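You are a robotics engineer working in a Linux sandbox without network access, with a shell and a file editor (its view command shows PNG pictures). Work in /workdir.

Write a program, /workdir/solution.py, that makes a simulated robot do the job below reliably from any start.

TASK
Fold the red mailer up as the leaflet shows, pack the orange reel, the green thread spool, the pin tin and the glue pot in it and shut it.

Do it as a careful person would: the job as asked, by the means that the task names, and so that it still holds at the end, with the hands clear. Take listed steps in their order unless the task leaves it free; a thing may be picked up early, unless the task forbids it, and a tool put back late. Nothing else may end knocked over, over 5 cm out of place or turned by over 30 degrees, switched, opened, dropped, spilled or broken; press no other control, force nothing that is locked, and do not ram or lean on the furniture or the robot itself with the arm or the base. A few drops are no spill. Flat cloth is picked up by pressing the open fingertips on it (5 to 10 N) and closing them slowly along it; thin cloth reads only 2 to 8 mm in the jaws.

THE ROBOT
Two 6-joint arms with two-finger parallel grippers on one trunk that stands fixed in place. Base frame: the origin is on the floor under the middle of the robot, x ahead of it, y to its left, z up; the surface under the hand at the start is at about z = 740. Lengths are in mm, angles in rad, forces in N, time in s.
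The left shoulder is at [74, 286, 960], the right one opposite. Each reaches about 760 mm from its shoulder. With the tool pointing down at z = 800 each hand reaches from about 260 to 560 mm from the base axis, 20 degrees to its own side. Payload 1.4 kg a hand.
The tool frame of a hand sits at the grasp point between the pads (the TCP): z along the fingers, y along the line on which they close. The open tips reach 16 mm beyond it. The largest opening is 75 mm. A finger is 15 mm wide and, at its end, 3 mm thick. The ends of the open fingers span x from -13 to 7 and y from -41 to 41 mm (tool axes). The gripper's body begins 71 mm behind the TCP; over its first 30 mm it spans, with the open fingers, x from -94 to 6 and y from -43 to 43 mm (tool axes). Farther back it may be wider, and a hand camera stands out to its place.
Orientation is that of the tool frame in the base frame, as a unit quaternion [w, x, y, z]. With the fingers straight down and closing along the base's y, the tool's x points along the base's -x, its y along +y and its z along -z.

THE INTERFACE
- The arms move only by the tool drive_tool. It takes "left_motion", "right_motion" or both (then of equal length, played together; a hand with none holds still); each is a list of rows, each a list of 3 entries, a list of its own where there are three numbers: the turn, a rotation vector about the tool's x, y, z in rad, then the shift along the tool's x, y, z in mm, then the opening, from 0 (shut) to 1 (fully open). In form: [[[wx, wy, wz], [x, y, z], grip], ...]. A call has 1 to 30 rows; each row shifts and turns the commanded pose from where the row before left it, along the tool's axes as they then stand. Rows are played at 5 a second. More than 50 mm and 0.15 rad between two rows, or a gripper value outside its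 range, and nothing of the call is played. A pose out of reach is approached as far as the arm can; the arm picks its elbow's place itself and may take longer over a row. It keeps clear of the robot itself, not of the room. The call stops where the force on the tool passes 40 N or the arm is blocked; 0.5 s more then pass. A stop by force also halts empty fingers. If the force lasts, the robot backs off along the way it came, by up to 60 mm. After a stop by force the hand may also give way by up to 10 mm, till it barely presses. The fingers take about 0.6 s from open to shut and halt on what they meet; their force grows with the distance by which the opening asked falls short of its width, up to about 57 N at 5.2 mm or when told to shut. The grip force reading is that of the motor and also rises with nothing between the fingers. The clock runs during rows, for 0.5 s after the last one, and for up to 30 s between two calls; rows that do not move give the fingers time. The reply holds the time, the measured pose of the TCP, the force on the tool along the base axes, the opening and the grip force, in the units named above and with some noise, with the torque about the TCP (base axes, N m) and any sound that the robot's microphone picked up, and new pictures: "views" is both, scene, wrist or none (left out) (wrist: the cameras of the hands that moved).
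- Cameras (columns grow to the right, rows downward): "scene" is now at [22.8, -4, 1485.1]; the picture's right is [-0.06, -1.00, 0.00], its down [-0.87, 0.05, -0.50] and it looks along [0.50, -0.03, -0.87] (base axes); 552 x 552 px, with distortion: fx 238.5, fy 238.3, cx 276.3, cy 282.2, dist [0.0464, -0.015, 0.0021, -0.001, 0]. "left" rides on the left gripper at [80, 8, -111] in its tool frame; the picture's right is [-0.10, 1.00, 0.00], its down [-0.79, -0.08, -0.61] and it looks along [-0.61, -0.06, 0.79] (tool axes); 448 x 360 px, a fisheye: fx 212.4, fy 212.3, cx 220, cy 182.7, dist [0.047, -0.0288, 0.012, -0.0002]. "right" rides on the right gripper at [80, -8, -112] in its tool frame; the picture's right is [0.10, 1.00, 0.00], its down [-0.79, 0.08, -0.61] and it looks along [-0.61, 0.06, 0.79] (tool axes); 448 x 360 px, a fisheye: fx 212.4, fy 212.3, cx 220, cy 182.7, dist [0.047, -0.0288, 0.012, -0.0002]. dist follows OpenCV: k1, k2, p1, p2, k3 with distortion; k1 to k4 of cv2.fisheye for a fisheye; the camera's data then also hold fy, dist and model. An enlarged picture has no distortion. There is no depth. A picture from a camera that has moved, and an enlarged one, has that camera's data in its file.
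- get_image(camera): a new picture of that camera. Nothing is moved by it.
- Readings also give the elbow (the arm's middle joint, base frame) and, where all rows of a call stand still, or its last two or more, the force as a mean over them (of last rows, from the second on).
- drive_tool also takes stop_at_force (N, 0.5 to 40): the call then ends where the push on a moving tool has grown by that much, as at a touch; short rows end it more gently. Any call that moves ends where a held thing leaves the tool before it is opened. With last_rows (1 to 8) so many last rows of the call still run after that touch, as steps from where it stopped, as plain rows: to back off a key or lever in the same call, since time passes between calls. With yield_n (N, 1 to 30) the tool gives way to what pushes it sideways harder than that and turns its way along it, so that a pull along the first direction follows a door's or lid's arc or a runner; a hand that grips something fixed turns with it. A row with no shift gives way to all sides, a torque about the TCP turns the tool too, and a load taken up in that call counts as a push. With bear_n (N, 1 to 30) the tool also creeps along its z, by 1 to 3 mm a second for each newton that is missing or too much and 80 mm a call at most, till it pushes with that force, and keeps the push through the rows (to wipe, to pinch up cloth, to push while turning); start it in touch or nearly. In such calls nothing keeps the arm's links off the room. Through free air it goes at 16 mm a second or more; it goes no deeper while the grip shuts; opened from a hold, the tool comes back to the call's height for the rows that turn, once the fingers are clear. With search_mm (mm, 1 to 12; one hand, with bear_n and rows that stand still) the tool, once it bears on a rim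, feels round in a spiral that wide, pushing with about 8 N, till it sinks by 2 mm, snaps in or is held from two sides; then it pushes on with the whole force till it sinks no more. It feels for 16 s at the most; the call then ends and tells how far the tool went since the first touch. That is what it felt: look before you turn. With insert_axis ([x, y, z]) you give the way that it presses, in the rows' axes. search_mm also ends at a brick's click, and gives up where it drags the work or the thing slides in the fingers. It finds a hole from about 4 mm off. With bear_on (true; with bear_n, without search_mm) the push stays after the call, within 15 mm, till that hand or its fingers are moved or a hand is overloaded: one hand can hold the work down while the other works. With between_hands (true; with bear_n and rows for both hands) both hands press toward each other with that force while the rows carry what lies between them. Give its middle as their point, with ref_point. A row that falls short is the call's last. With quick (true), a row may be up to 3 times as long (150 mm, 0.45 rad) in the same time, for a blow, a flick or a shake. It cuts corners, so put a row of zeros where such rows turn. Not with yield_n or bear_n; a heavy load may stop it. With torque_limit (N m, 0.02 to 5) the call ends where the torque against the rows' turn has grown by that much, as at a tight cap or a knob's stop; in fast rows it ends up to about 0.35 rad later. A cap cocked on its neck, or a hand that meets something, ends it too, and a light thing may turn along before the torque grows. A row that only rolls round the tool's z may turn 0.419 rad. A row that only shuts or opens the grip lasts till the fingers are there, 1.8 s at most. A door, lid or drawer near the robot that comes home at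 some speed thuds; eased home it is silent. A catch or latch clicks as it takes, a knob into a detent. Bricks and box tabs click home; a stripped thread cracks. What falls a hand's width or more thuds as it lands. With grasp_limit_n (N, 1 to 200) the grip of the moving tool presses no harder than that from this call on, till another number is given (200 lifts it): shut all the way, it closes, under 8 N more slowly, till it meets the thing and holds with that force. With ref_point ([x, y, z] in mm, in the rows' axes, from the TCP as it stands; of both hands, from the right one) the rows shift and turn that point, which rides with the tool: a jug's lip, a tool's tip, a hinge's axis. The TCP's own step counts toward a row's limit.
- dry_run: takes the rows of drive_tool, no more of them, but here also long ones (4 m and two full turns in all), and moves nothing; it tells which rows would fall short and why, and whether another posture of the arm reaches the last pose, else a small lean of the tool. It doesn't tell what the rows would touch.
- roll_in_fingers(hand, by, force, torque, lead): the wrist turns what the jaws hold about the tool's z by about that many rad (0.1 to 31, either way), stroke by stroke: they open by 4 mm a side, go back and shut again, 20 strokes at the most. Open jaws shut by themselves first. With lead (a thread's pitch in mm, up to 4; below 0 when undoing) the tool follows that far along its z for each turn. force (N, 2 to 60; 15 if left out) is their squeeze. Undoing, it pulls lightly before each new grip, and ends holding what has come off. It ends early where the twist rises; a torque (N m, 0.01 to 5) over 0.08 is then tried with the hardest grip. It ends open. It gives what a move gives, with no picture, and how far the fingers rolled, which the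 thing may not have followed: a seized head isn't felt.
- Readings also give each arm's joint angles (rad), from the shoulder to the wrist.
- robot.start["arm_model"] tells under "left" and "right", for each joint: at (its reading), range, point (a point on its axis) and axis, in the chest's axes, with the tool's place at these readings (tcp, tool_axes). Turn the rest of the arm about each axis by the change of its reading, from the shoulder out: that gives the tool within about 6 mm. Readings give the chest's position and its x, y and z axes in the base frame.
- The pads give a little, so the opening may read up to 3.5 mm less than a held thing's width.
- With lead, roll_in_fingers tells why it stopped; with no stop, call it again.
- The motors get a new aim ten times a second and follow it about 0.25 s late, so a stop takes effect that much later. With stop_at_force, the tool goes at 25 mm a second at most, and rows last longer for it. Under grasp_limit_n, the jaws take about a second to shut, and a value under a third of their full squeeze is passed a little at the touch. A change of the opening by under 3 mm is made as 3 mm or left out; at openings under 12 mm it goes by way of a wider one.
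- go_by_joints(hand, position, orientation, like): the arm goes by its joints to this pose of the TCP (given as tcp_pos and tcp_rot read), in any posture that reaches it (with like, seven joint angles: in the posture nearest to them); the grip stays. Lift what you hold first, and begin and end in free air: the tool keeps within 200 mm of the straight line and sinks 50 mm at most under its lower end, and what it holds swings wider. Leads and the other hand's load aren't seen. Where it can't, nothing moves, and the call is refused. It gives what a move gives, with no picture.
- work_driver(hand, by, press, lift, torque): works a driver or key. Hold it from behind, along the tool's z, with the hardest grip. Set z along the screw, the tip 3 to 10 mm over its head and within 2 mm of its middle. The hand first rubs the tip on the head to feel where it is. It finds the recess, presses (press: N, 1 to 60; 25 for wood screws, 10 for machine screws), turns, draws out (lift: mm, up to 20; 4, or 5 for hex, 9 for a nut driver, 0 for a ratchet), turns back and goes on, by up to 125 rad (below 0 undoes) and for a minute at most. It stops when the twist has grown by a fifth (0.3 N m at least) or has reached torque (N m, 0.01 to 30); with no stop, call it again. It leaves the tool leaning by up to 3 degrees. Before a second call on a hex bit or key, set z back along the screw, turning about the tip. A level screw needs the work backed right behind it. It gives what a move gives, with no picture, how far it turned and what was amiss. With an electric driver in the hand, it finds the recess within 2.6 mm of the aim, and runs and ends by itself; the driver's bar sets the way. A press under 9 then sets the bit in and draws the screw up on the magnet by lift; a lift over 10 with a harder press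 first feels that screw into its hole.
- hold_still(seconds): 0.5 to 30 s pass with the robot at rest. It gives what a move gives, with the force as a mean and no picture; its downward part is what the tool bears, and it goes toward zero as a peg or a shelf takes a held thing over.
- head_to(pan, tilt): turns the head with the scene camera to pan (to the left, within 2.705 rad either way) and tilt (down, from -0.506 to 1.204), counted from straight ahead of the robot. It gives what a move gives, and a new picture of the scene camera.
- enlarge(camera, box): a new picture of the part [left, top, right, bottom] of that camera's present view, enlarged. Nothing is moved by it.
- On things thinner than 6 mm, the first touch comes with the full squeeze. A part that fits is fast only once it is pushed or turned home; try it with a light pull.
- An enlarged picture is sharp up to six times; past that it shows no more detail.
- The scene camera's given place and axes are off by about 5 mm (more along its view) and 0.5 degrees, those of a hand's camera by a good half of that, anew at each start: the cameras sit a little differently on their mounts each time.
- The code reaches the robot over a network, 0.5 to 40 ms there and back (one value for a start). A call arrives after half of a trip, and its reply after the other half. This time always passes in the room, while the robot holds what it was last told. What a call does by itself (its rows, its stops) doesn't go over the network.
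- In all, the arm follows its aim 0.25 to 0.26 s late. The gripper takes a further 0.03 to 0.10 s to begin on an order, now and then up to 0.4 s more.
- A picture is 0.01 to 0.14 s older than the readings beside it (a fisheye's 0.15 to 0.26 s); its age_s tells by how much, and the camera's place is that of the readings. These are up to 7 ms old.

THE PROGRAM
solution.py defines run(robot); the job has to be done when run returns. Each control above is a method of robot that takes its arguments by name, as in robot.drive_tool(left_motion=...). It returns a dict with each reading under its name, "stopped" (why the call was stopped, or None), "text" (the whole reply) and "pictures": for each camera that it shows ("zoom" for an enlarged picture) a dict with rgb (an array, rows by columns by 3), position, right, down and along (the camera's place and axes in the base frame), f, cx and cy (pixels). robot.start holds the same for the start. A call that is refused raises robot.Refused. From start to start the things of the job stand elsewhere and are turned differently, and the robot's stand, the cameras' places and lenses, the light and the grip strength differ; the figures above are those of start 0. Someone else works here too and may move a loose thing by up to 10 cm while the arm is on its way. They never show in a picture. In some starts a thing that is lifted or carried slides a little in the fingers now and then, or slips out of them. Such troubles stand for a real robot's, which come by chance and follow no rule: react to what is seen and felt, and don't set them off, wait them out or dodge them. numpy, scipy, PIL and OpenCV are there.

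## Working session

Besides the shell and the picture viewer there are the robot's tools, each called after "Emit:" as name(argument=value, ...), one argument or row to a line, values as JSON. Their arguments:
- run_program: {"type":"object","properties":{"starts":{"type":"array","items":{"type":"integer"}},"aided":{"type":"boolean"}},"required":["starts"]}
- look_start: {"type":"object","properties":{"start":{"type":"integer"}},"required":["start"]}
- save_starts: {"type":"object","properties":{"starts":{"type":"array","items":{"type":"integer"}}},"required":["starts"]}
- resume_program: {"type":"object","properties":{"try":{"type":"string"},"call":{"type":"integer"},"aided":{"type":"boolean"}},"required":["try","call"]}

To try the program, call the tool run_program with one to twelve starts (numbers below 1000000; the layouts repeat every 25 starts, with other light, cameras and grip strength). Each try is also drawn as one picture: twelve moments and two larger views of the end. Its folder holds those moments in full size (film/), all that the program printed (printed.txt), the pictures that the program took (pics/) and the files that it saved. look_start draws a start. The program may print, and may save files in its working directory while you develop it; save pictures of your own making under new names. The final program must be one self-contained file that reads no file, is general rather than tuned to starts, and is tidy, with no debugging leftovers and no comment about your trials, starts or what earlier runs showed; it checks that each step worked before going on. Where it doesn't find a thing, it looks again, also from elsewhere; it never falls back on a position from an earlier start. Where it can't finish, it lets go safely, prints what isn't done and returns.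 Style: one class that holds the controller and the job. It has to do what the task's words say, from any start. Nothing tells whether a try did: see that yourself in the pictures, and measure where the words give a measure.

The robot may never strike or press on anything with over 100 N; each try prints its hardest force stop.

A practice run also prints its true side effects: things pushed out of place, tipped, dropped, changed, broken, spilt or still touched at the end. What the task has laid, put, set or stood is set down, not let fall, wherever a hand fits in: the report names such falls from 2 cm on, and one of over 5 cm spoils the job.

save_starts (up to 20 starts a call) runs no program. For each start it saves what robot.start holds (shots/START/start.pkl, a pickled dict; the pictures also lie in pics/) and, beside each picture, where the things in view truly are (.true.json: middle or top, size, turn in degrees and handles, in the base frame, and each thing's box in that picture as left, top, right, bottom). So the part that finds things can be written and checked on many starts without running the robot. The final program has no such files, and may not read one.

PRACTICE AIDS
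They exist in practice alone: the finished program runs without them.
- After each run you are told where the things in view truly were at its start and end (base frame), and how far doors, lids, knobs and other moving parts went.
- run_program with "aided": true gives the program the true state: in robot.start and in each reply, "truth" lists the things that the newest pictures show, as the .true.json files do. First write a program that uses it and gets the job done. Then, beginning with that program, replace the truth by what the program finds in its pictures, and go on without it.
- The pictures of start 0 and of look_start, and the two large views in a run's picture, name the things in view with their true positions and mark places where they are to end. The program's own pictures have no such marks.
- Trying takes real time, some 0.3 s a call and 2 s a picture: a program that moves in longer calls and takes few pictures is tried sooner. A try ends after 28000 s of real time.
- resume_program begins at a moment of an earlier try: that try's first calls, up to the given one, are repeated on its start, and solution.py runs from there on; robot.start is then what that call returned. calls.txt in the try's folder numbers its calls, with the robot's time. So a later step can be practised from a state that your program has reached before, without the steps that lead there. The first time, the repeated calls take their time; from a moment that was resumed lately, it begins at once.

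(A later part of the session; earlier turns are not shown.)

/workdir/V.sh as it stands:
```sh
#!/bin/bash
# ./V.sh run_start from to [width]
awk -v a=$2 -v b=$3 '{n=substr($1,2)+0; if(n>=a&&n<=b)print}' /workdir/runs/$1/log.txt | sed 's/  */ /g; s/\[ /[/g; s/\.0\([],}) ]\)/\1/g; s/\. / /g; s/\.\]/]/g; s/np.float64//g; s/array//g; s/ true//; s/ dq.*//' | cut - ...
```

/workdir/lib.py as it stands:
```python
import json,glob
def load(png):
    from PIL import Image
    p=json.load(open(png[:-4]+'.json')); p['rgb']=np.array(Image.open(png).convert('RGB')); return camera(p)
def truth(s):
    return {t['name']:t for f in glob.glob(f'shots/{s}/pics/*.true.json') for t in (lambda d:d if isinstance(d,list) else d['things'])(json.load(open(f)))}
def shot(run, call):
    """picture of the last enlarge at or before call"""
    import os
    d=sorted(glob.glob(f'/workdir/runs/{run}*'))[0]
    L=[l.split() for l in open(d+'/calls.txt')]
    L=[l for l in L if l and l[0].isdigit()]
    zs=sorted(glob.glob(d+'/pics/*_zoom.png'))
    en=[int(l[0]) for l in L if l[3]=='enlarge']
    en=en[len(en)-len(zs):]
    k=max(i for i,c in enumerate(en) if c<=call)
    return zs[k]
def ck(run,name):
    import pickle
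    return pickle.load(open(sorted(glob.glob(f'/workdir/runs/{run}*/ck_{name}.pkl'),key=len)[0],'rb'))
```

```bash
cd /workdir; ./V.sh 092_start225 560 905 260; ls runs/092_start225/pics | awk -F_ '$1>=560 && $1<=905' | tr '\n' ' '
```

```text
#560 | [412, -11] -91 t0 rliw=172 leiw=91 li=-6 leow=90 bw=88 frw=90 lebe=90 lefre=90 lewt=89 rwt=89
#562 left| [412, -11] -91 t0 leiw=91 leow=90 bw=89 frw=90 lebe=90 lefre=90 lewt=89 riw=91 row=90 r [512.2 -111 193 ] e [0.4 3.3 3 ] F [0.5 1.1 -4 ] w 75.0
#567 survey [412.4 -9.7 -90.8] {('wing', 1): 97, 'lid': -1, 'flap': 20} 176 0.81 0.026 | [412, -11] -91 t0 
#567 == wing1 | [412, -11] -91 t0 
#568 survey [412.3 -9.6 -90.8] {'back': 89} 184 0.81 0.024 | [412, -11] -91 t0 
#571 survey [412.4 -9.6 -90.8] {} 149 0.81 0.038 | [412, -11] -91 t0 frw=90 rwt=89 rfre=90 rliw=92 riw=91 row=90 rbe=90 bw=89 lewt=89
#574 hold r [34.3 4.6 1.8] e [4.3 -5.4 -1.2] F [0.2 -1.1 25.3] w 0.0
#575 survey [412.4 -9.4 -90.7] {} 159 0.82 0.033 | [412, -11] -91 t0 riw=91 bw=89 frw=90 row=90 rbe=90 rfre=90 rwt=89 leiw=91 rliw=92
#589 wing l [-67.4 74.9 104.3] e [-44.6 49.6 10.9] F [-13.1 -5.7 3.9] w 0
#590 | [421, -19] -97 t0 leliw=79 riw=91 bw=90 frw=90 row=90 lewt=89 rbe=90 rfre=90 rwt=89 lebe=90
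#591 !! stopped in row 8 (right hand): the force on the tool passed its limit at 40 N (the readings are from after the stop); the commanded pose is now the measured one
#591 == SETBACK stopped in row 8 (right hand): the force on the tool passed its limit at 40 N (the readings are from after the stop); the commanded pose is now the measured one
#592 == | [416, -27] -95 t0 leliw=52 bw=91 frw=90 riw=91 lewt=89 row=90 rbe=90 rfre=90 rwt=89 lebe=90
#603 survey [413.4 -30.8 -93.7] {('wing', -1): 44, 'lid': 4, 'flap': 17} 175 0.8 0.024 | [413, -32] -94 t0 rwt=88 rliw=92 rfre=90 row=90
#603 == failed | [413, -32] -94 t0 rwt=88 rliw=92 rfre=90 row=90
#604 survey [413.4 -30.9 -93.8] {'back': 89} 171 0.82 0.025 | [413, -32] -94 t0 rwt=88 rliw=92 rfre=90 row=90
#607 survey [413.4 -30.7 -93.9] {} 88 0.81 0.035 | [413, -32] -94 t0 frw=90 rwt=88 rfre=90 lewt=89 lefre=90 riw=91 rliw=92 leiw=91 row=90
#609 gripped l [3.5 -58.6 27.6] e [3.2 -2.2 -2.4] F [-2.6 -0.4 3.9] w 2.1
#610 | [412, -32] -93 t0 frw=90 rfre=90 lefre=90 riw=91 rwt=88 leiw=91 row=90 lewt=88 leow=90 bw=91
#615 survey [408.4 -0.3 -89.9] {'back': 89} 181 0.78 0.026 | [408, -1] -90 t0 
#618 survey [408.4 -0.2 -89.9] {} 139 0.83 0.04 | [408, -1] -90 t0 frw=90 rwt=88 rliw=92 rfre=90 riw=91 row=90 rbe=90 bw=91 tfl=17
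#621 hold r [36 3.6 2 ] e [6 -6.4 -1 ] F [-1 -0.2 25.9] w 0.0
#622 survey [408.9 0.1 -89.8] {} 153 0.79 0.033 | [408, -1] -90 t0 riw=91 frw=90 bw=91 row=90 rfre=90 rbe=90 rwt=88 rliw=92 leiw=91
#636 wing l [-50.6 55.4 100 ] e [-2.8 5.3 3.9] F [-4 -7.8 2 ] w 0.0
#637 | [409, -1] -90 t0 leliw=172 riw=91 li=-5 frw=90 row=90 bw=88 rfre=90 rbe=90 rwt=88 lewt=88
#639 left| [409, -1] -90 t0 riw=91 frw=90 bw=89 row=90 rfre=90 rbe=90 rwt=88 leiw=91 rliw=92 l [-522.2 -116.2 191.4] e [-2 1.1 1.4] F [-1 0.3 -3.5] w 74.8
#644 survey [409 -0.4 -89.9] {('wing', -1): 97, 'lid': -1, 'flap': 20} 156 0.78 0.026 | [408, -1] -90 t0 
#644 == wings | [408, -1] -90 t0 
#645 survey [408.8 -0.3 -90 ] {'back': 89} 172 0.76 0.026 | [408, -1] -90 t0 
#645 spot pin tin 0 None
#646 spot pin tin 0.86 (([487.7, -405.9]), 'err', ([-0.3, -0.9]), 4)
#646 pack pin tin {'heading': 4, 'turned': 90, 'tilt': 33, 'past': 17, 'width': 56, 'ease': (25)}
#649 hand sees 0.9 [-2.1 -2.6 0 ]
#652 pick r [403.8 95.7 7.5] e [-0.5 -1.7 -0.8] F [1.1 0.2 2.6] w 75.0
#653 width 55 57.1
#655 !! stopped in row 4 (right hand): the held thing left the tool; the commanded pose is now the measured one
#655 == SETBACK stopped in row 4 (right hand): the held thing left the tool; the commanded pose is now the measured one
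#656 == | [408, -1] -90 t0 rbe=90 row=90 rwt=88 riw=91 rfre=90 rliw=92 bw=89 frw=90 tfl=17
#661 == failed | [408, -1] -90 t0 
#662 survey [408.8 -0.4 -90 ] {'back': 89} 171 0.82 0.025 | [408, -1] -90 t0 
#662 spot pin tin 0 None
#663 spot pin tin 0.73 (([486.9, -392.1]), 'err', ([4.9, -6.1]), 27)
#663 pack pin tin {'heading': 34, 'turned': 90, 'tilt': 33, 'past': 17, 'width': 56, 'ease': (24.38156966133988)}
#666 hand sees 0.8 [13.4 10.7 0 ]
#669 pick r [383.3 93.5 8.4] e [1.6 1.1 -0.5] F [1 0.2 3 ] w 75.0
#670 width 13.8 57.2
#670 == SETBACK the grip missed the pin tin
#671 == | [408, -1] -90 t0 rbe=90 row=90 rwt=88 riw=91 rfre=90 rliw=92 bw=89 frw=90
#676 == failed | [408, -1] -90 t0 
#677 survey [408.8 -0.4 -90 ] {'back': 89} 172 0.82 0.025 | [408, -1] -90 t0 
#677 spot pin tin 0 None
#678 spot pin tin 0.89 (([473.6, -417.2]), 'err', ([4.6, -5.2]), 3)
#678 pack pin tin {'heading': -44, 'turned': 270, 'tilt': 33, 'past': 17, 'width': 56, 'ease': (25)}
#681 hand sees 0.83 [6.5 -3.8 0 ]
#684 pick r [428.6 77.8 7.9] e [-1.4 0.2 0.9] F [-1 0.3 3 ] w 74.8
#685 width 52 56.6
#688 survey [408.8 -0.4 -90 ] {} 173 0.76 0.025 | [408, -1] -90 t0 rfre=90 rwt=88 row=90 riw=91 rbe=90 rliw=92 frw=90 bw=89 tfl=17
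#690 entry| [408, -1] -90 t0 frw=90 bw=89 riw=91 rfre=90 row=90 rwt=88 leiw=91 rbe=90 lefre=90 leow=90 r [7.3 -9.7 16.6] e [-0.7 -2.7 0.6] F [-1.4 -1.1 3.1] w 52.0
#692 | [408, -1] -90 t0 frw=90 riw=91 bw=89 rfre=90 row=90 rwt=88 rbe=90 leiw=91 lefre=90 leow=90
#692 set [376, -17, 762] r [15.4 -7.9 11.6] e [-0.6 -0.9 1.6] F [-0.7 -1 3.7] w 52.0
#697 survey [408.8 -0.3 -90 ] {'back': 89} 170 0.81 0.025 | [408, -1] -90 t0 
#697 spot pin tin 0.41 (([387.7, -16.7]), 'err', ([11.7, 0.3]), -25)
#703 shoved| [408, -1] -90 t0 frw=90 bw=89 riw=91 rfre=90 row=90 rwt=88 rbe=90 leiw=91 lefre=90 leow=90 r [11.6 -11.6 9.8] e [-0.7 -1.2 -0.1] F [-5.9 3.5 -3.8] w 0.0
#704 | [408, -1] -90 t0 frw=90 bw=89 riw=91 rfre=90 row=90 rwt=88 rbe=90 leiw=91 lefre=90 leow=90
#709 survey [408.8 -0.3 -90 ] {'back': 89} 171 0.76 0.027 | [408, -1] -90 t0 
#709 spot pin tin 0.44 (([397.7, -50.9]), 'err', ([11.7, 0.1]), -26)
#715 shoved| [434, -6] -85 t2 rfre=90 riw=89 row=90 rwt=90 rbe=90 frw=88 rliw=88 bw=89 li=-2 leiw=91 r [77.4 16.6 24.7] e [-9.4 49.3 40.8] F [5.6 0.4 11 ] w 0
#716 | [434, -6] -85 t2 rfre=90 riw=89 row=90 rwt=90 rbe=90 frw=88 rliw=88 bw=89 li=-2 leiw=91
#721 survey [423.4 -5.5 -85.7] {'back': 89} 172 0.75 0.024 | [423, -6] -85 t0 
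#721 spot pin tin 0.55 (([424.8, -41.5]), 'err', ([9.8, 1.5]), -15)
#727 shoved| [423, -6] -85 t0 frw=89 bw=89 riw=89 row=90 rfre=90 rwt=90 rbe=90 leiw=91 leow=90 lefre=90 r [10 4.5 11.7] e [-3.2 0.4 2 ] F [-5.6 4.5 -2.8] w 0.0
#728 | [423, -6] -85 t0 frw=89 bw=89 riw=89 row=90 rfre=90 rwt=90 rbe=90 leiw=91 leow=90 lefre=90
#733 survey [423.5 -5.4 -85.7] {'back': 89} 174 0.73 0.024 | [423, -6] -85 t0 
#733 spot pin tin 0.61 (([430.3, -52.4]), 'err', ([9.3, 0.6]), -11)
#733 == tin | [423, -6] -85 t0 
#734 survey [423.4 -5.5 -85.7] {'back': 89} 168 0.72 0.027 | [423, -6] -85 t0 
#734 spot orange reel 0 None
#735 spot orange reel 0.83 (([485.9, 411.8]), 'err', ([2.9, 0.8]), '')
#735 pack orange reel {'heading': 15, 'turned': 15, 'tilt': 44, 'past': 5, 'width': 54, 'ease': (25)}
#739 hand sees 0.91 [8.9 2.8 0 ]
#742 pick l [-413.1 98.1 7.9] e [-1.4 -1.1 -0.4] F [-1 -0.1 3.9] w 74.8
#743 width 52.4 56.7
#746 survey [423.4 -5.5 -85.7] {} 169 0.71 0.026 | [423, -6] -85 t0 lefre=90 lewt=88 leow=90 leiw=91 lebe=90 leliw=92 frw=89 bw=89 tfl=17
#748 entry| [423, -6] -85 t0 bw=89 leiw=91 frw=89 lebe=90 leow=90 lewt=88 lefre=90 riw=89 rbe=90 l [-18.7 22 15.1] e [-2.7 -3 -0.9] F [-5.7 -4.9 3.3] w 52.4
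#750 | [427, -30] -84 t0 bw=89 leiw=91 lebe=90 frw=89 leow=90 lewt=88 lefre=90 riw=89 rbe=90
#750 set [454, -15, 753] l [10.4 32.9 12.4] e [-3.6 1.9 2.4] F [-5.8 -4.1 3.4] w 52.4
#755 survey [427.6 -34.8 -84.1] {'back': 89} 167 0.75 0.071 | [427, -35] -84 t0 rfre=90 rwt=90
#758 survey [427.6 -34.2 -84 ] {} 90 0.88 0.158 | [427, -35] -84 t0 frw=89 rwt=90 rfre=90 lewt=88 lefre=90 riw=90 leiw=91 row=90 rliw=89
#760 gripped l [-0.5 -61.5 23.9] e [-1 -5 -6.1] F [2.6 1.2 4.1] w 2.1
#761 | [424, -36] -83 t0 frw=91 lefre=90 rfre=90 leiw=91 riw=90 lewt=88 rwt=90 leow=90 row=90 bw=89
#766 survey [405.6 -1.7 -90 ] {'back': 90} 160 0.71 0.067 | [405, -3] -90 t0 
#766 spot orange reel 0.79 (([439.6, 11.4]), 'err', ([6.6, 0.4]), '')
#772 shoved| [429, -29] -101 t0 frw=90 bw=90 leiw=91 leow=90 lefre=90 lebe=90 lewt=88 riw=90 rfre=90 row=90 l [9.3 29.9 11.5] e [-4.7 5.8 5.8] F [-7.8 -3.9 3.9] w 0
#773 | [429, -29] -101 t0 frw=90 bw=90 leiw=91 leow=90 lefre=90 lebe=90 lewt=88 riw=90 rfre=90 row=90
#778 survey [428.2 -27.4 -100.7] {'back': 91} 188 0.8 0.069 | [428, -29] -101 t0 rliw=89 rwt=90
#781 survey [428.2 -27.3 -100.8] {} 101 0.84 0.045 | [428, -29] -101 t0 frw=90 rwt=90 rfre=90 lewt=88 lefre=90 riw=90 leiw=91 rliw=89 row=90
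#783 gripped l [4.1 -60.1 28.3] e [3.8 -3.5 -1.7] F [1.8 2.4 4.4] w 2.1
#784 | [426, -28] -100 t0 frw=90 rfre=90 lefre=90 riw=90 rwt=90 leiw=91 row=90 lewt=88 leow=90 bw=90
#789 survey [409.1 -3.1 -90.3] {'back': 91} 161 0.76 0.069 | [409, -4] -90 t0 
#789 spot orange reel 0.78 (([443.8, -4.6]), 'err', ([6.8, 0.4]), '')
#795 shoved| [411, -11] -91 t0 bw=90 frw=90 riw=90 rbe=90 row=90 leiw=91 rwt=90 lebe=90 rfre=90 leow=90 l [14.7 30.3 10.6] e [0.1 2.9 0.9] F [-6.2 -3.2 2.2] w 0.0
#796 | [411, -11] -91 t0 bw=90 frw=90 riw=90 rbe=90 row=90 leiw=91 rwt=90 lebe=90 rfre=90 leow=90
#801 survey [411.6 -10.1 -90.9] {'back': 91} 160 0.78 0.059 | [411, -11] -91 t0 
#801 spot orange reel 0.79 (([443.5, -46 ]), 'err', ([4.5, 1 ]), '')
#807 shoved| [412, -12] -91 t0 bw=90 frw=90 riw=90 rbe=90 row=90 rwt=90 rfre=90 leiw=91 lebe=90 l [11.9 31.9 11.4] e [-2 2.4 1.8] F [-7.1 -3.7 2.4] w 0.0
#808 | [412, -12] -91 t0 bw=90 frw=90 riw=90 rbe=90 row=90 rwt=90 rfre=90 leiw=91 lebe=90
#813 survey [412.4 -11.2 -91.1] {'back': 91} 163 0.77 0.057 | [412, -12] -91 t0 
#813 spot orange reel 0.79 (([444.6, -51.1]), 'err', ([5.6, 0.9]), '')
#813 == reel | [412, -12] -91 t0 
#814 survey [412.4 -11.4 -91 ] {'back': 91} 159 0.76 0.058 | [412, -12] -91 t0 
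#814 spot glue pot 0 None
#815 spot glue pot 0.9 (([386.7, -457 ]), 'err', ([-0.3, -2 ]), '')
#815 pack glue pot {'heading': -30, 'turned': 330, 'tilt': 44, 'past': 5, 'width': 44, 'ease': (25)}
#818 hand sees 0.94 [7.3 -2.8 0 ]
#821 pick r [446.2 -18.4 6.7] e [-3.6 -6.1 -1.4] F [-6 -8.3 10.9] w 74.5
#822 width 42.1 57.1
#825 survey [412.4 -11.3 -91 ] {} 160 0.8 0.057 | [412, -12] -91 t0 rfre=90 rwt=90 row=90 riw=90 rbe=90 rliw=89 frw=90 bw=90 tfl=17
#827 entry| [412, -12] -91 t0 bw=90 leiw=91 frw=90 lebe=90 leow=90 lewt=88 lefre=90 riw=90 rbe=90 r [-17.3 23.9 14.3] e [2.7 -3.1 -1.7] F [4.4 -4.9 2.2] w 42.1
#829 | [412, -12] -91 t0 bw=90 leiw=91 lebe=90 leow=90 frw=90 lewt=88 lefre=90 riw=90 rbe=90
#829 set [441, 7, 757] r [-19.7 32.1 10 ] e [0.3 -1.9 0 ] F [3.4 -4.3 2.1] w 42.1
#834 survey [412.4 -11.3 -91 ] {'back': 91} 157 0.75 0.064 | [412, -12] -91 t0 
#834 spot glue pot 0.87 (([446.8, 7.9]), 'err', ([4.8, 0.9]), '')
#840 shoved| [427, -1] -91 t0 bw=90 frw=90 leiw=91 leow=90 lebe=90 lefre=90 riw=90 lewt=88 row=90 rbe=90 r [-16.4 28.7 8.1] e [5 3.2 2.5] F [6.2 -4.7 2.4] w 0.0
#841 | [427, -1] -91 t0 bw=90 frw=90 leiw=91 leow=90 lebe=90 lefre=90 riw=90 lewt=88 row=90 rbe=90
#846 survey [427.1 -0.3 -91 ] {'back': 91} 167 0.8 0.061 | [427, -1] -91 t0 
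#849 survey [427.1 -0.3 -91 ] {} 98 0.82 0.073 | [427, -1] -91 t0 frw=90 rwt=89 rfre=90 lewt=88 lefre=90 riw=90 leiw=91 rliw=89 row=90
#851 gripped l [1.7 -61.4 25.7] e [1.6 -4.9 -4.3] F [-2.5 0.8 3.6] w 2.1
#852 | [423, -1] -90 t0 frw=91 rfre=90 lefre=90 riw=90 leiw=91 rwt=89 row=90 lewt=88 leow=90 bw=90
#857 survey [410.1 -0.4 -89.5] {'back': 91} 152 0.73 0.066 | [410, -1] -89 t0 
#857 spot glue pot 0.87 (([444.9, 24.7]), 'err', ([4.9, 0.7]), '')
#863 shoved| [410, -1] -89 t0 bw=90 leiw=91 lebe=90 leow=90 frw=90 lewt=88 lefre=90 riw=90 rbe=90 r [-19.6 30.3 10.5] e [2.2 2.3 0 ] F [7 -4.4 3.1] w 0.0
#864 | [410, -1] -89 t0 bw=90 leiw=91 lebe=90 leow=90 frw=90 lewt=88 lefre=90 riw=90 rbe=90
#869 survey [410 -0.4 -89.5] {'back': 91} 163 0.76 0.064 | [410, -1] -89 t0 
#869 spot glue pot 0.83 (([446.1, 43.6]), 'err', ([4.1, 0.6]), '')
#869 == pot | [410, -1] -89 t0 
#870 survey [410.1 -0.4 -89.5] {'back': 91} 156 0.76 0.063 | [410, -1] -89 t0 
#870 spot green thread spool 0 None
#871 spot green thread spool 0.71 (([409.2, 347.6]), 'err', ([1.2, 0.6]), '')
#871 pack green thread spool {'heading': 15, 'turned': 15, 'tilt': 33, 'past': 4, 'width': 34, 'ease': (25)}
#874 hand sees 0.41 [-11.3 54 0 ]
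#874 == SETBACK the green thread spool is no longer where it was
#875 == | [410, -1] -89 t0 lewt=88 leow=90 lefre=90 leiw=91 lebe=90 leliw=92 frw=90 bw=90
#880 == failed | [410, -1] -89 t0 
#881 survey [410.1 -0.5 -89.5] {'back': 91} 154 0.75 0.063 | [410, -1] -89 t0 
#881 spot green thread spool 0 None
#882 spot green thread spool 0.72 (([406.4, 420.2]), 'err', ([2.4, 0.2]), '')
#882 pack green thread spool {'heading': 15, 'turned': 15, 'tilt': 33, 'past': 4, 'width': 34, 'ease': (25)}
#885 hand sees 0.77 [5.7 4.6 0 ]
#888 pick l [-421.6 4.5 8.6] e [-1.4 -0.6 1.3] F [-0.8 -1 3.8] w 74.8
#889 width 32.4 57.2
#892 survey [410.1 -0.4 -89.5] {} 156 0.75 0.066 | [410, -1] -89 t0 lefre=90 lewt=88 leow=90 leiw=91 lebe=90 leliw=92 frw=90 bw=90 tfl=17
#894 entry| [410, -1] -89 t0 frw=90 leiw=91 lefre=90 leow=90 lewt=88 bw=90 lebe=90 riw=90 rfre=90 leliw=92 l [-24.8 -12.8 14.3] e [-3.8 -2.8 -1.7] F [0.9 0.2 2.9] w 32.4
#896 | [410, -1] -89 t0 frw=90 leiw=91 lefre=90 leow=90 bw=90 lewt=88 lebe=90 riw=90 rfre=90 row=90
#896 set [396, 22, 756] l [-22.9 -11.1 11.8] e [-1.9 -1.1 1.8] F [-0.2 -1.3 5.1] w 32.4
#901 survey [410.1 -0.5 -89.5] {'back': 91} 153 0.75 0.087 | [410, -1] -89 t0 
#901 spot green thread spool 0.87 (([397.6, 22.5]), 'err', ([1.6, 0.5]), '')
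#901 == spool | [410, -1] -89 t0 
#902 survey [410 -0.5 -89.4] {'back': 91} 159 0.75 0.088 | [410, -1] -89 t0 
#903 survey [410.1 -0.5 -89.5] {'lid': -2, 'flap': 22} 157 0.75 0.087 | [410, -1] -89 t0 
572_zoom.json 572_zoom.png 573_zoom.json 573_zoom.png 586_zoom.json 586_zoom.png 587_zoom.json 587_zoom.png 588_zoom.json 588_zoom.png 591_zoom.json 591_zoom.png 595_zoom.json 595_zoom.png 612_zoom.json 612_zoom.png 619_zoom.json 619_zoom.png 620_zoom.json 620_zoom.png 623_zoom.json 623_zoom.png 627_zoom.json 627_zoom.png 643_zoom.json 643_zoom.png 645_zoom.json 645_zoom.png 656_zoom.json 656_zoom.png 657_zoom.json 657_zoom.png 660_zoom.json 660_zoom.png 663_zoom.json 663_zoom.png 669_zoom.json 669_zoom.png 672_zoom.json 672_zoom.png 676_zoom.json 676_zoom.png 691_zoom.json 691_zoom.png 699_zoom.json 699_zoom.png 700_zoom.json 700_zoom.png 701_zoom.json 701_zoom.png 704_right.json 704_right.png 711_zoom.json 711_zoom.png 717_zoom.json 717_zoom.png 718_zoom.json 718_zoom.png 721_right.json 721_right.png 726_zoom.json 726_zoom.png 732_zoom.json 732_zoom.png 733_zoom.json 733_zoom.png 736_right.json 736_right.png 743_zoom.json 743_zoom.png 748_zoom.json 748_zoom.png 753_zoom.json 753_zoom.png 760_zoom.json 760_zoom.png 765_zoom.json 765_zoom.png 772_zoom.json 772_zoom.png 777_zoom.json 777_zoom.png 785_zoom.json 785_zoom.png 790_zoom.json 790_zoom.png 791_zoom.json 791_zoom.png 792_zoom.json 792_zoom.png 796_left.json 796_left.png 803_zoom.json 803_zoom.png 807_zoom.json 807_zoom.png 812_zoom.json 812_zoom.png 815_zoom.json 815_zoom.png 819_zoom.json 819_zoom.png 824_zoom.json 824_zoom.png 831_zoom.json 831_zoom.png 836_zoom.json 836_zoom.png 839_zoom.json 839_zoom.png 842_zoom.json 842_zoom.png 847_zoom.json 847_zoom.png 855_zoom.json 855_zoom.png 860_zoom.json 860_zoom.png 867_zoom.json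 867_zoom.png 872_zoom.json 872_zoom.png 873_zoom.json 873_zoom.png 874_zoom.json 874_zoom.png 877_right.json 877_right.png 884_zoom.json 884_zoom.png 888_zoom.json 888_zoom.png 894_zoom.json 894_zoom.png 901_zoom.json 901_zoom.png 
```

```bash
cd /workdir; cat src/60*
```

```text
    # ---------------------------------------------------------------- folding

    def beside(self, hand, out, up, tilt, opening=0.0, finger=0, inward=0.0, lift=0.0, ahead=0.0, roll=90, veer=0,
               forward=0.0, lean=0):
        """A waypoint in line with the box's edges: out toward the hand's own side, and ahead, of the box's middle.

        The hand leans inward, turned forward by veer. With roll 90 its fingers are one behind the other,
        the outer one being finger 1; with roll 0 they are side by side.
        """
        side, axes = SIDE[hand], spin((self.pose[2] + 45) % 90 - 45)
        return stop(self.at([0, 0, 0]) + axes @ [ahead, side * out, up],
                    axes @ pointing(side * (veer - 90), tilt, -side * roll) @ turn([0, -np.radians(lean), 0]), opening,
                    axes @ [forward, -side * inward, lift], side * finger)

    def on_arc(self, hand, hinge, angle, radius, tilt, squeeze=0.0, drive=0.0, **options):
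        """A waypoint on an arc round a hinge (out, up), pushing toward the hinge (squeeze) and along the arc (drive)."""
        cos, sin = np.cos(np.radians(angle)), np.sin(np.radians(angle))
        return self.beside(hand, hinge[0] + radius * cos, hinge[1] + radius * sin, tilt,
                           inward=squeeze * cos + drive * sin, lift=drive * cos - squeeze * sin, **options)

    def polar(self, hand, hinge, finger=0):
        """Angle and radius of a fingertip about a hinge (out, up)."""
        side, axes = SIDE[hand], spin((self.pose[2] + 45) % 90 - 45)
        _, out, up = axes.T @ (self.fingertip(hand, side * finger) - self.at([0, 0, 0])) * [1, side, 1] - [0, *hinge]
        return np.degrees(np.arctan2(up, out)), np.hypot(out, up)

    def pry(self, hand, hinge, length, need, squeeze=15.0, later=15.0, enough=39.0, ahead=0.0):
        """Crease a flat panel up by the friction of a fingertip on its edge; need is the force that this takes.

        The tip bites with the force squeeze, and with later at the most once the edge is off the table.
        Where it slips off early, the edge stays a little raised, and the next bite gets under it.
        """
        def goal(angle, squeeze, drive, radius=length - 2):
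            return self.on_arc(hand, (hinge, 2), angle, radius, 15, squeeze, drive, opening=24, finger=1, ahead=ahead)

        for _ in range(6):
            self.land(60, False, **{hand: goal(-2, 0, -1.5, length + 14)})
            self.move(3, rest=0, **{hand: goal(-2, 1, -1.5, length + 5)})
            self.move(1.2, rest=0, **{hand: goal(-2, 4, -1.5)})
            self.move(3, rest=0, **{hand: goal(-2, squeeze, -2)})
            self.move(3, **{hand: [goal(2, squeeze, need / 2), goal(12, squeeze, need)]})
            angle, bite, stride, before = 0, squeeze, 13, 0
            for _ in range(8):
                reached, radius = self.polar(hand, (hinge, 2), 1)
                self.where(hand, f'pry {reached:.0f} {radius:.1f}' + self.told())  #DBG
                slipped = reached > (angle + 28 if before and angle < 29 else 90) or radius < before - 9 and reached < 55
                if slipped:
                    break
                stride += 3 * (reached < angle + 6)
                angle, before, bite = reached, radius, min(later, bite * (0.55 if reached > angle + 14.5 else 0.91))
                if angle > enough:
                    break
                self.move(4, **{hand: goal(angle + stride, bite, need + 1.2)})
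            self.move(5, **{hand: [goal(angle + 13 * slipped, 0, need), goal(max(angle, 20), 0, 0, length + 8),
                                   goal(20, 0, 0, length + 22)]})
            if angle > enough:
                return
        raise Setback('the edge of the card cannot be lifted')

    def crush(self, hand, presses, radius, tilt, ahead=0.0):
        """Press a wall that leans inward further down, harder and harder, till it is folded as far as it needs."""
        for press in presses:
            goal = self.on_arc(hand, WALL_HINGE, 173, radius, tilt, ahead=ahead)
            self.move(4, **{hand: self.altered(goal, push=(0, 0, -press))})
            self.where(hand, f'crush {self.polar(hand, WALL_HINGE)[0] % 360:.0f}' + self.told())  #DBG
            if self.polar(hand, WALL_HINGE)[0] % 360 > 165:
                break

    def hold(self, hand, out, tilt, ahead=0.0, brace=3.0):
        """Hold the card down under shut fingers."""
        self.land(**{hand: self.beside(hand, out, CARD, tilt, lift=-25, ahead=ahead)})
        self.move(4, rest=0, **{hand: self.beside(hand, out, CARD, tilt, lift=-25, ahead=ahead, inward=brace)})

    def lift_flap(self):
        """Crease the tuck flap up a little, so that a finger gets under the lid."""
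        self.slide_blank()
        self.hold('left', -165, 40, brace=6)
        self.pry('right', 225.2, 52.8, 3.2)
        self.rise(*HANDS)
        self.stand_back()
        self.folds['flap'] = 25

    def flap_is_up(self):
        self.survey({'flap': 40})
        return self.folds['flap'] > 9

    def raise_walls(self):
        """Fold the front and the back wall well past upright, so that they stay up."""
        def front(angle, radius, tilt=35, drive=0.0):
            return self.on_arc('left', WALL_HINGE, angle, radius, tilt, 0, drive, ahead=-25)

        def back(angle, radius, tilt, drive=0.0):
            return self.on_arc('right', WALL_HINGE, angle, radius, tilt, 0, drive)

        if self.folds['front'] > 70:
            self.carry(LID_RIGHT)
        elif self.folds['front'] < 15:
            self.slide_blank()
        self.hold('right', 30, 45, -25)
        if self.folds['front'] < 15:
            self.pry('left', 56.5, 58.5, 4.5, ahead=-25)
        else:
            self.land(60, False, left=front(8, 76))
        self.move(8, rest=0, left=[front(8, 76), front(6, 50)])
        self.move(5, left=[front(25, 47, 35, 4), front(50, 47, 40, 4), front(75, 47, 50, 4), front(100, 47, 58, 4),
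                           front(120, 48, 62, 4), front(140, 49, 62, 7)])
        self.move(4, left=self.altered(front(152, 46, 62), push=(0, 0, -9)))
        self.where('left', 'pressed'); self.peek()  #DBG
        if self.polar('left', WALL_HINGE)[0] % 360 > 166:
            raise Setback('the finger has not got under the front wall')
        self.rise('right')
        self.crush('left', (7, 9, 11, 13.5), 48, 54, -25)
        self.move(4, left=self.altered(front(156, 46, 62), push=(0, 0, -8)))
        self.where('left', 'alone')  #DBG
        self.folds.update({'front': 153, ('front ear', 1): -50, ('front ear', -1): -50})
        self.survey({('front ear', side): 25 for side in (1, -1)})
        flap = np.radians(self.folds['flap'])
        depth = 163 + 52.8 * (np.cos(flap) - 0.55 * np.sin(flap))
        self.land(check=False, right=back(0.5, 232, 54))
        for way in ([back(0.5, depth, 54), back(7, depth - 10, 64, 1), back(20, 172, 68, 1.3)],
                    [back(35, 155, 68, 1.3), back(50, 145, 68, 1.3), back(70, 120, 62, 1.5), back(85, 80, 55, 2)],
                    [back(98, 57, 50, 3), back(118, 56, 42, 4)], [back(140, 55, 32, 5)]):
            self.move(6, right=way)
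        self.move(6, right=self.altered(back(145, 54, 28), push=(0, 0, -6)))
        self.move(10, left=[front(135, 49, 62, 1), front(105, 48, 62), front(70, 48, 62), front(20, 130, 55)])
        self.peek()  #DBG
        self.crush('right', (7, 9, 11, 13, 15, 18), 51, 28)
        self.move(8, rest=0, right=[back(130, 50, 38, 1), back(100, 52, 48), back(70, 56, 50), back(50, 130, 45)])
        self.rise('left')
        self.stand_back()

    def walls_are_up(self):
        self.choose(*({'front': front, 'back': back, **{ear: -15 * (front > 0) for ear in EARS}}
                      for front, back in ((88, 85), (88, 40), (88, 0), (0, 0))))
        self.survey({'back': 30, 'front': 25, **{ear: 20 for ear in EARS}})
        return min(self.folds['front'], self.folds['back']) > 60

    def carry(self, target=LID_AWAY):
        """Take the box by its front wall, which sets that upright, and slide it to a pose in one or more grips."""
        def grip(pose, roll):
            return stop(on_table(pose, [0, -56.5, 30]), pointing(pose[2], 0, roll), 0)

        for _ in range(5):
            self.survey({'back': 10})
            leaning = self.folds['front'] < 75
            if not leaning and not off_by(self.pose, target, (15, 20, 5)):
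                return
            wanted = np.r_[target[:2] - self.pose[:2], wrap(target[2] - self.pose[2])]
            poses = np.linspace(self.pose, self.pose + wanted, 10)
            ways = [list(takewhile(lambda goal: self.posture('left', goal)[1] > 0.1,
                                   (grip(pose, roll) for pose in poses))) for roll in (0, 180)]
            way = max(ways, key=len)
            if len(way) < 2:
                break
            over = self.altered(way[0], opening=OPEN if leaning else 50)
            self.swing(rest=0, left=self.altered(over, (-30, 170, 60)))
            self.move(15, left=self.altered(over, (0, 0, 50)))
            self.make_sure()
            self.move(15, left=over)
            self.move(10, rest=2, left=way[0])
            self.where('left', 'gripped'); self.peek()  #DBG
            self.pose, self.folds['front'] = poses[len(way) - 1], 90
            self.move(10, left=[self.altered(goal, (0, 0, 1)) for goal in way])
            self.move(10, left=self.altered(way[-1], opening=30))
            self.move(15, rest=0, left=[self.altered(way[-1], (0, 0, 50), opening=30),
                                        self.altered(way[-1], (-30, 170, 60), opening=30)])
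            self.stand_back('left')
        raise Setback('the box does not come into place')

    def pin_floor(self, hand, out, veer=90, brace=0.0):
        """Hold the box down by its floor, reaching in over the front wall."""
        goal = self.beside(hand, out, CARD, 35, lift=-22, roll=0, veer=veer, ahead=10)
        self.swing(rest=0, **{hand: self.aside(hand, self.drawn_back(goal, 80))})
        self.move(**{hand: self.drawn_back(goal, 80)})
        self.make_sure()
        self.move(12, rest=0, **{hand: self.altered(goal, (0, 0, 10))})
        self.move(4, **{hand: [self.altered(goal), goal]})
        self.move(4, **{hand: self.beside(hand, out, CARD, 35, lift=-22, roll=0, veer=veer, ahead=10, inward=brace)})
        self.where(hand, 'hold')  #DBG
        self.make_sure()

    def turn_ears(self, hand):
        """Sweep both ears on this hand's side inward, well past square, while the other hand holds the floor."""
        def goal(end, angle, radius, up=0.0, drive=0.0):
            cos, sin = np.cos(np.radians(angle)), np.sin(np.radians(angle))
            veer = np.clip(angle, *((35, 42) if end > 0 else (0, 10)))
            return self.beside(hand, 90 + radius * cos, up or 19.5 + 1.5 * end, 57, inward=drive * sin,
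                               forward=-end * drive * cos, ahead=end * (56.5 - radius * sin), veer=veer)

        self.carry()
        other, ears = OTHER[hand], {1: ('back ear', -SIDE[hand]), -1: ('front ear', -SIDE[hand])}
        self.pin_floor(other, 30)
        for end in [end for end, ear in ears.items() if self.folds[ear] < 83]:
            angles = np.array([-55, -42, -22, 0, 22, 44, 66, 88, 108, 126, 140, 150, 156 + 2 * end])
            radii = 36 + (end < 0) * np.interp(angles, [-55, -42, -22, 44, 100], [25, 16, 8, 6, 0])
            self.swing(rest=0, **{hand: goal(end, -20, 130, 70)})
            self.move(15, rest=0, **{hand: [goal(end, -45, 90), goal(end, -62, 80)]})
            self.move(7, rest=0, **{hand: goal(end, -69, 63 - 9 * end)})
            self.verbose = 2 * (end < 0)  #DBG
            self.follow(hand, [goal(end, angle, radius, drive=np.clip(angle / 20 + 1, 0, 1.5))
                               for angle, radius in zip(angles, radii)])
            self.verbose = 0; self.where(hand, 'ear'); self.peek()  #DBG
            self.folds[ears[end]] = 88
            self.move(8, rest=0, **{hand: [goal(end, *way) for way in
                                           ((125, 34, 30), (85, 30, 42), (50, 35, 48), (10, 130, 80))]})
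            self.where(hand, 'left' + self.told())  #DBG
        self.stand_back(hand)
        self.withdraw(other)

    def ears_are_in(self, hand):
        """Measure the ears and their walls. A front wall that leans far out is seen edge-on, against the table."""
        ears = [(ear, -SIDE[hand]) for ear in ('front ear', 'back ear')]
        self.survey({'back': 12})
        if not self.gauge('front', 70, 105):
            self.folds['front'] = 65
        for ear in ears:
            self.gauge(ear, -50, 115)
        return min(self.folds[ear] for ear in ears) >= 83

    def square_walls(self, hand):
        """Nudge the back and the front wall upright, so that their ears lie low enough for a side to close over them."""
        def back(out, ahead, forward=0.0):
            return self.beside(hand, out, 100, 34, ahead=ahead, forward=forward)

        def front(out, up, ahead, forward=0.0):
            return self.beside(hand, out, up, 45, ahead=ahead, forward=forward, veer=50, roll=0)

        behind = max(100, 75 + 148 / np.tan(np.radians(self.folds['back'])))
        self.swing(rest=0, **{hand: back(190, behind - 5)})
        self.move(15, rest=0, **{hand: back(100, behind)})
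        self.follow(hand, [back(100, ahead, -0.5) for ahead in (behind - 20, (behind + 44) / 2, 68, 66, 65)])
        self.where(hand, 'back' + self.told())  #DBG
        self.move(12, rest=0, **{hand: [back(100, 90), back(200, 90), back(200, 0)]})
        self.where(hand, 'back' + self.told())  #DBG
        self.swing(rest=0, **{hand: front(130, 70, -95)})
        self.move(12, rest=0, **{hand: [front(112, 43, -92), front(70, 43, -86)]})
        self.move(5, **{hand: front(65, 45, -58, 4)})
        self.where(hand, 'front' + self.told())  #DBG
        self.move(12, rest=0, **{hand: [front(70, 45, -80), front(130, 70, -95)]})
        self.where(hand, 'front' + self.told())  #DBG

    def astride(self, hand, out, up, tilt, opening):
        """A waypoint for the outer of two fingers that straddle a side."""
        return self.beside(hand, out, up, tilt, opening, 1, lean=31, ahead=-5)

    def roll_over(self, hand):
        """Raise the side on this hand's side and fold its inner wall over the ears.

        The finger lifts the edge as it slides under, or it would jam on it. It then pushes just above the
        narrow top, or only the crease beyond the top would give.
        """
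        def arc(height, angle, radius, drive, opening=0):
            return self.on_arc(hand, (93.3, height), angle, radius, 45, -0.4 * drive * (height > 2), drive,
                               opening=opening, finger=-1, lean=31, ahead=-5)

        if self.folds['outer', -SIDE[hand]] < 25:
            self.pry(hand, 159, 58, 2.5, squeeze=10, later=5.5, enough=59)
        else:
            self.land(60, False, **{hand: arc(2, 10, 150, 0)})
        self.peek()  #DBG
        self.verbose = 1  #DBG
        lead = self.follow(hand, [arc(2, *way) for way in (
            (10, 150, 0), (2, 145, 0), (2, 135, 0), (3, 114, 0), (10, 106, 1), (15, 93, 1), (25, 74, 1), (45, 71, 1),
            (62, 71, 1), (76, 71, 1, 30), (87, 71, 1, 66))], 8)
        self.where(hand, 'up')  #DBG
        if self.choose(side_folds(hand, 87, 15, 10), side_folds(hand, 0, 0, 0), side_folds(hand, 0, 90, 10)):
            raise Setback('the finger has not got under the side')
        self.follow(hand, [arc(60, *way, 66) for way in (
            (95, 13, 5), (115, 14, 7), (135, 18, 7), (150, 27, 5), (165, 38, 4), (178, 46, 3.5))], lead=lead)
        self.verbose = 0  #DBG
        self.where(hand, 'over' + self.told())  #DBG

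    def straddle(self, hand):
        """Bring a side that is flat or has sprung open between the fingers, while the other hand holds the floor."""
        self.pin_floor(OTHER[hand], 36, 82, 4)
        if min(self.folds['front'], self.folds['back']) < 87:
            self.square_walls(hand)
        outer, top, inner = (self.folds[part, -SIDE[hand]] for part in ('outer', 'top', 'inner'))
        if outer < 25 or top + inner < 70:
            self.roll_over(hand)
        else:
            self.land(60, False, **{hand: self.astride(hand, 150, 32, 45, 66)})
            self.move(5, **{hand: [self.astride(hand, 100, 30, 45, 66), self.astride(hand, 95, 17, 45, 66)]})
            self.where(hand, 'over' + self.told())  #DBG
        self.move(4, **{hand: [self.astride(hand, *way) for way in
                               ((95, 17, 32, 56), (95, 14, 22, 46), (96, 12, 15, 39))]})
        self.where(hand, 'astride'); self.peek()  #DBG
        self.withdraw(OTHER[hand])

    def pinch_side(self, hand):
        """Pinch a side's two walls together, lightly enough for the inner one to slide down into its slots."""
        self.move(4, **{hand: self.astride(hand, 104, 10, -7, 36)})
        for opening in (29, 23, 18):
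            self.grip(hand, opening)
            self.where(hand, f'pinch {self.reply[hand + "_gripper_force"]} ' + self.told())  #DBG
        for squeeze, press in ((6, 3), (7, 4), (5, 6), (10, 8), (7, 8), (14, 10), (6, 6), (20, 10)):
            self.move(4, **{hand: self.astride(hand, 97, 12, -7, 15)})
            self.grip(hand, 0, squeeze)
            self.where(hand, f'pinch {self.reply[hand + "_gripper_force"]} ' + self.told())  #DBG
            if 'click' not in self.heard:
                level = self.arms[hand].goal
                self.move(3, **{hand: self.altered(level, (0, 0, -3), push=(0, 0, -press))})
                self.where(hand, f'pinch {self.reply[hand + "_gripper_force"]} ' + self.told())  #DBG
                self.move(6, rest=0, **{hand: self.altered(level, (0, 0, -2))})
            self.grip(hand, 15, squeeze)
            if 'click' in self.heard:
                break
        self.grip(hand, 34 if 'click' in self.heard else OPEN)
        self.withdraw(hand)

    def roll_side(self, hand):
        """Roll up the side on this hand's side, till its tabs click into the floor."""
        self.carry()
        self.heard = ''
        if self.folds['outer', -SIDE[hand]] < 78:
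            self.straddle(hand)
        else:
            self.swing(rest=0, **{hand: self.aside(hand, self.astride(hand, 108, 85, -7, 44))})
            self.move(12, **{hand: [self.astride(hand, 108, up, -7, 44) for up in (85, 30)]})
        self.pinch_side(hand)
        if self.side_stands(hand):
            self.press_side(hand)

    def side_stands(self, hand):
        """Look whether a side stands rolled, has sprung open or lies flat."""
        rolled = side_folds(hand, 90, 90, 90)
        if self.choose(rolled, side_folds(hand, 50, 55, 55), side_folds(hand, 45, 10, 5), side_folds(hand, 0, 0, 0)):
            self.survey(side_folds(hand, 25, 30, 30))
            return False
        self.folds.update({(ear, -SIDE[hand]): 90 for ear in ('front ear', 'back ear')}, front=90, back=90)
        self.survey()
        return True

    def side_is_fast(self, hand):
        return self.side_stands(hand) and 'click' in self.heard

    def press_side(self, hand):
        """Press a side's inner wall down till its tabs are home."""
        def goal(up, press=0):
            return self.beside(hand, 85, up, 20, lift=-press, roll=-90, veer=90)

        self.swing(rest=0, **{hand: self.aside(hand, goal(120))})
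        self.move(rest=0, **{hand: [goal(120), goal(75)]})
        self.follow(hand, [goal(72), goal(70)])
        for press in (4, 10, 16):
            self.move(4, **{hand: goal(62, press)})
            self.where(hand, f'press {press}' + self.told())  #DBG
        self.withdraw(hand)

    def turn_wing(self, hand):
        """Sweep the lid's wing on this hand's side forward, well past square."""
        def goal(angle, radius, drive=0.0):
            cos, sin = np.cos(np.radians(angle)), np.sin(np.radians(angle))
            return self.beside(hand, 82 + radius * cos, 100, 45, inward=drive * sin, forward=-drive * cos,
                               ahead=58 - radius * sin, veer=np.clip(angle, 12, 48))

        self.carry()
        other = OTHER[hand]
        self.pin_floor(other, 30)
        self.swing(rest=0, **{hand: goal(-18, 120)})
        self.move(15, rest=0, **{hand: [goal(-40, 60), goal(-50, 40)]})
        self.follow(hand, [goal(angle, 33, np.clip(angle / 15 + 1.5, 0, 2.5))
                           for angle in (-22, 0, 22, 44, 66, 88, 108, 126, 142, 156, 168, 174)])
        self.where(hand, 'wing'); self.peek()  #DBG
        self.folds['wing', -SIDE[hand]] = 82
        self.move(8, rest=0, **{hand: [goal(140, 33), goal(115, 33), goal(80, 35), goal(45, 45), goal(25, 130)]})
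        self.stand_back(hand)
        self.where(hand, 'left' + self.told())  #DBG
        self.withdraw(other)

    def wing_is_in(self, hand):
        wing = 'wing', -SIDE[hand]
        self.survey({wing: 30, 'lid': 10, 'flap': 15})
        return self.folds[wing] > 82
```

```bash
cd /workdir; cat M.py; python3 M.py 4 400 092_start225:649 092_start225:656 092_start225:663 092_start225:666 092_start225:671 092_start225:678 092_start225:681 092_start225:688 092_start225:692 092_start225:697 092_start225:733 092_start225:901
```

```text
import sys,glob,json
from PIL import Image
exec(open('/workdir/lib.py').read())
# M.py cols size run:call ...
cols,size=int(sys.argv[1]),int(sys.argv[2]); A=sys.argv[3:]
W=Image.new('RGB',(cols*size,((len(A)-1)//cols+1)*size))
for i,a in enumerate(A):
    r,c=a.split(':'); im=Image.open(shot(r,int(c))).convert('RGB'); im.thumbnail((size,size)) if im.size[0]>size else None
    im=im.resize((size,int(size*im.size[1]/im.size[0]))).point(lambda v:255*(v/255)**0.7)
    W.paste(im,(i%cols*size,i//cols*size))
W.save('/workdir/pics/m1.png')
```

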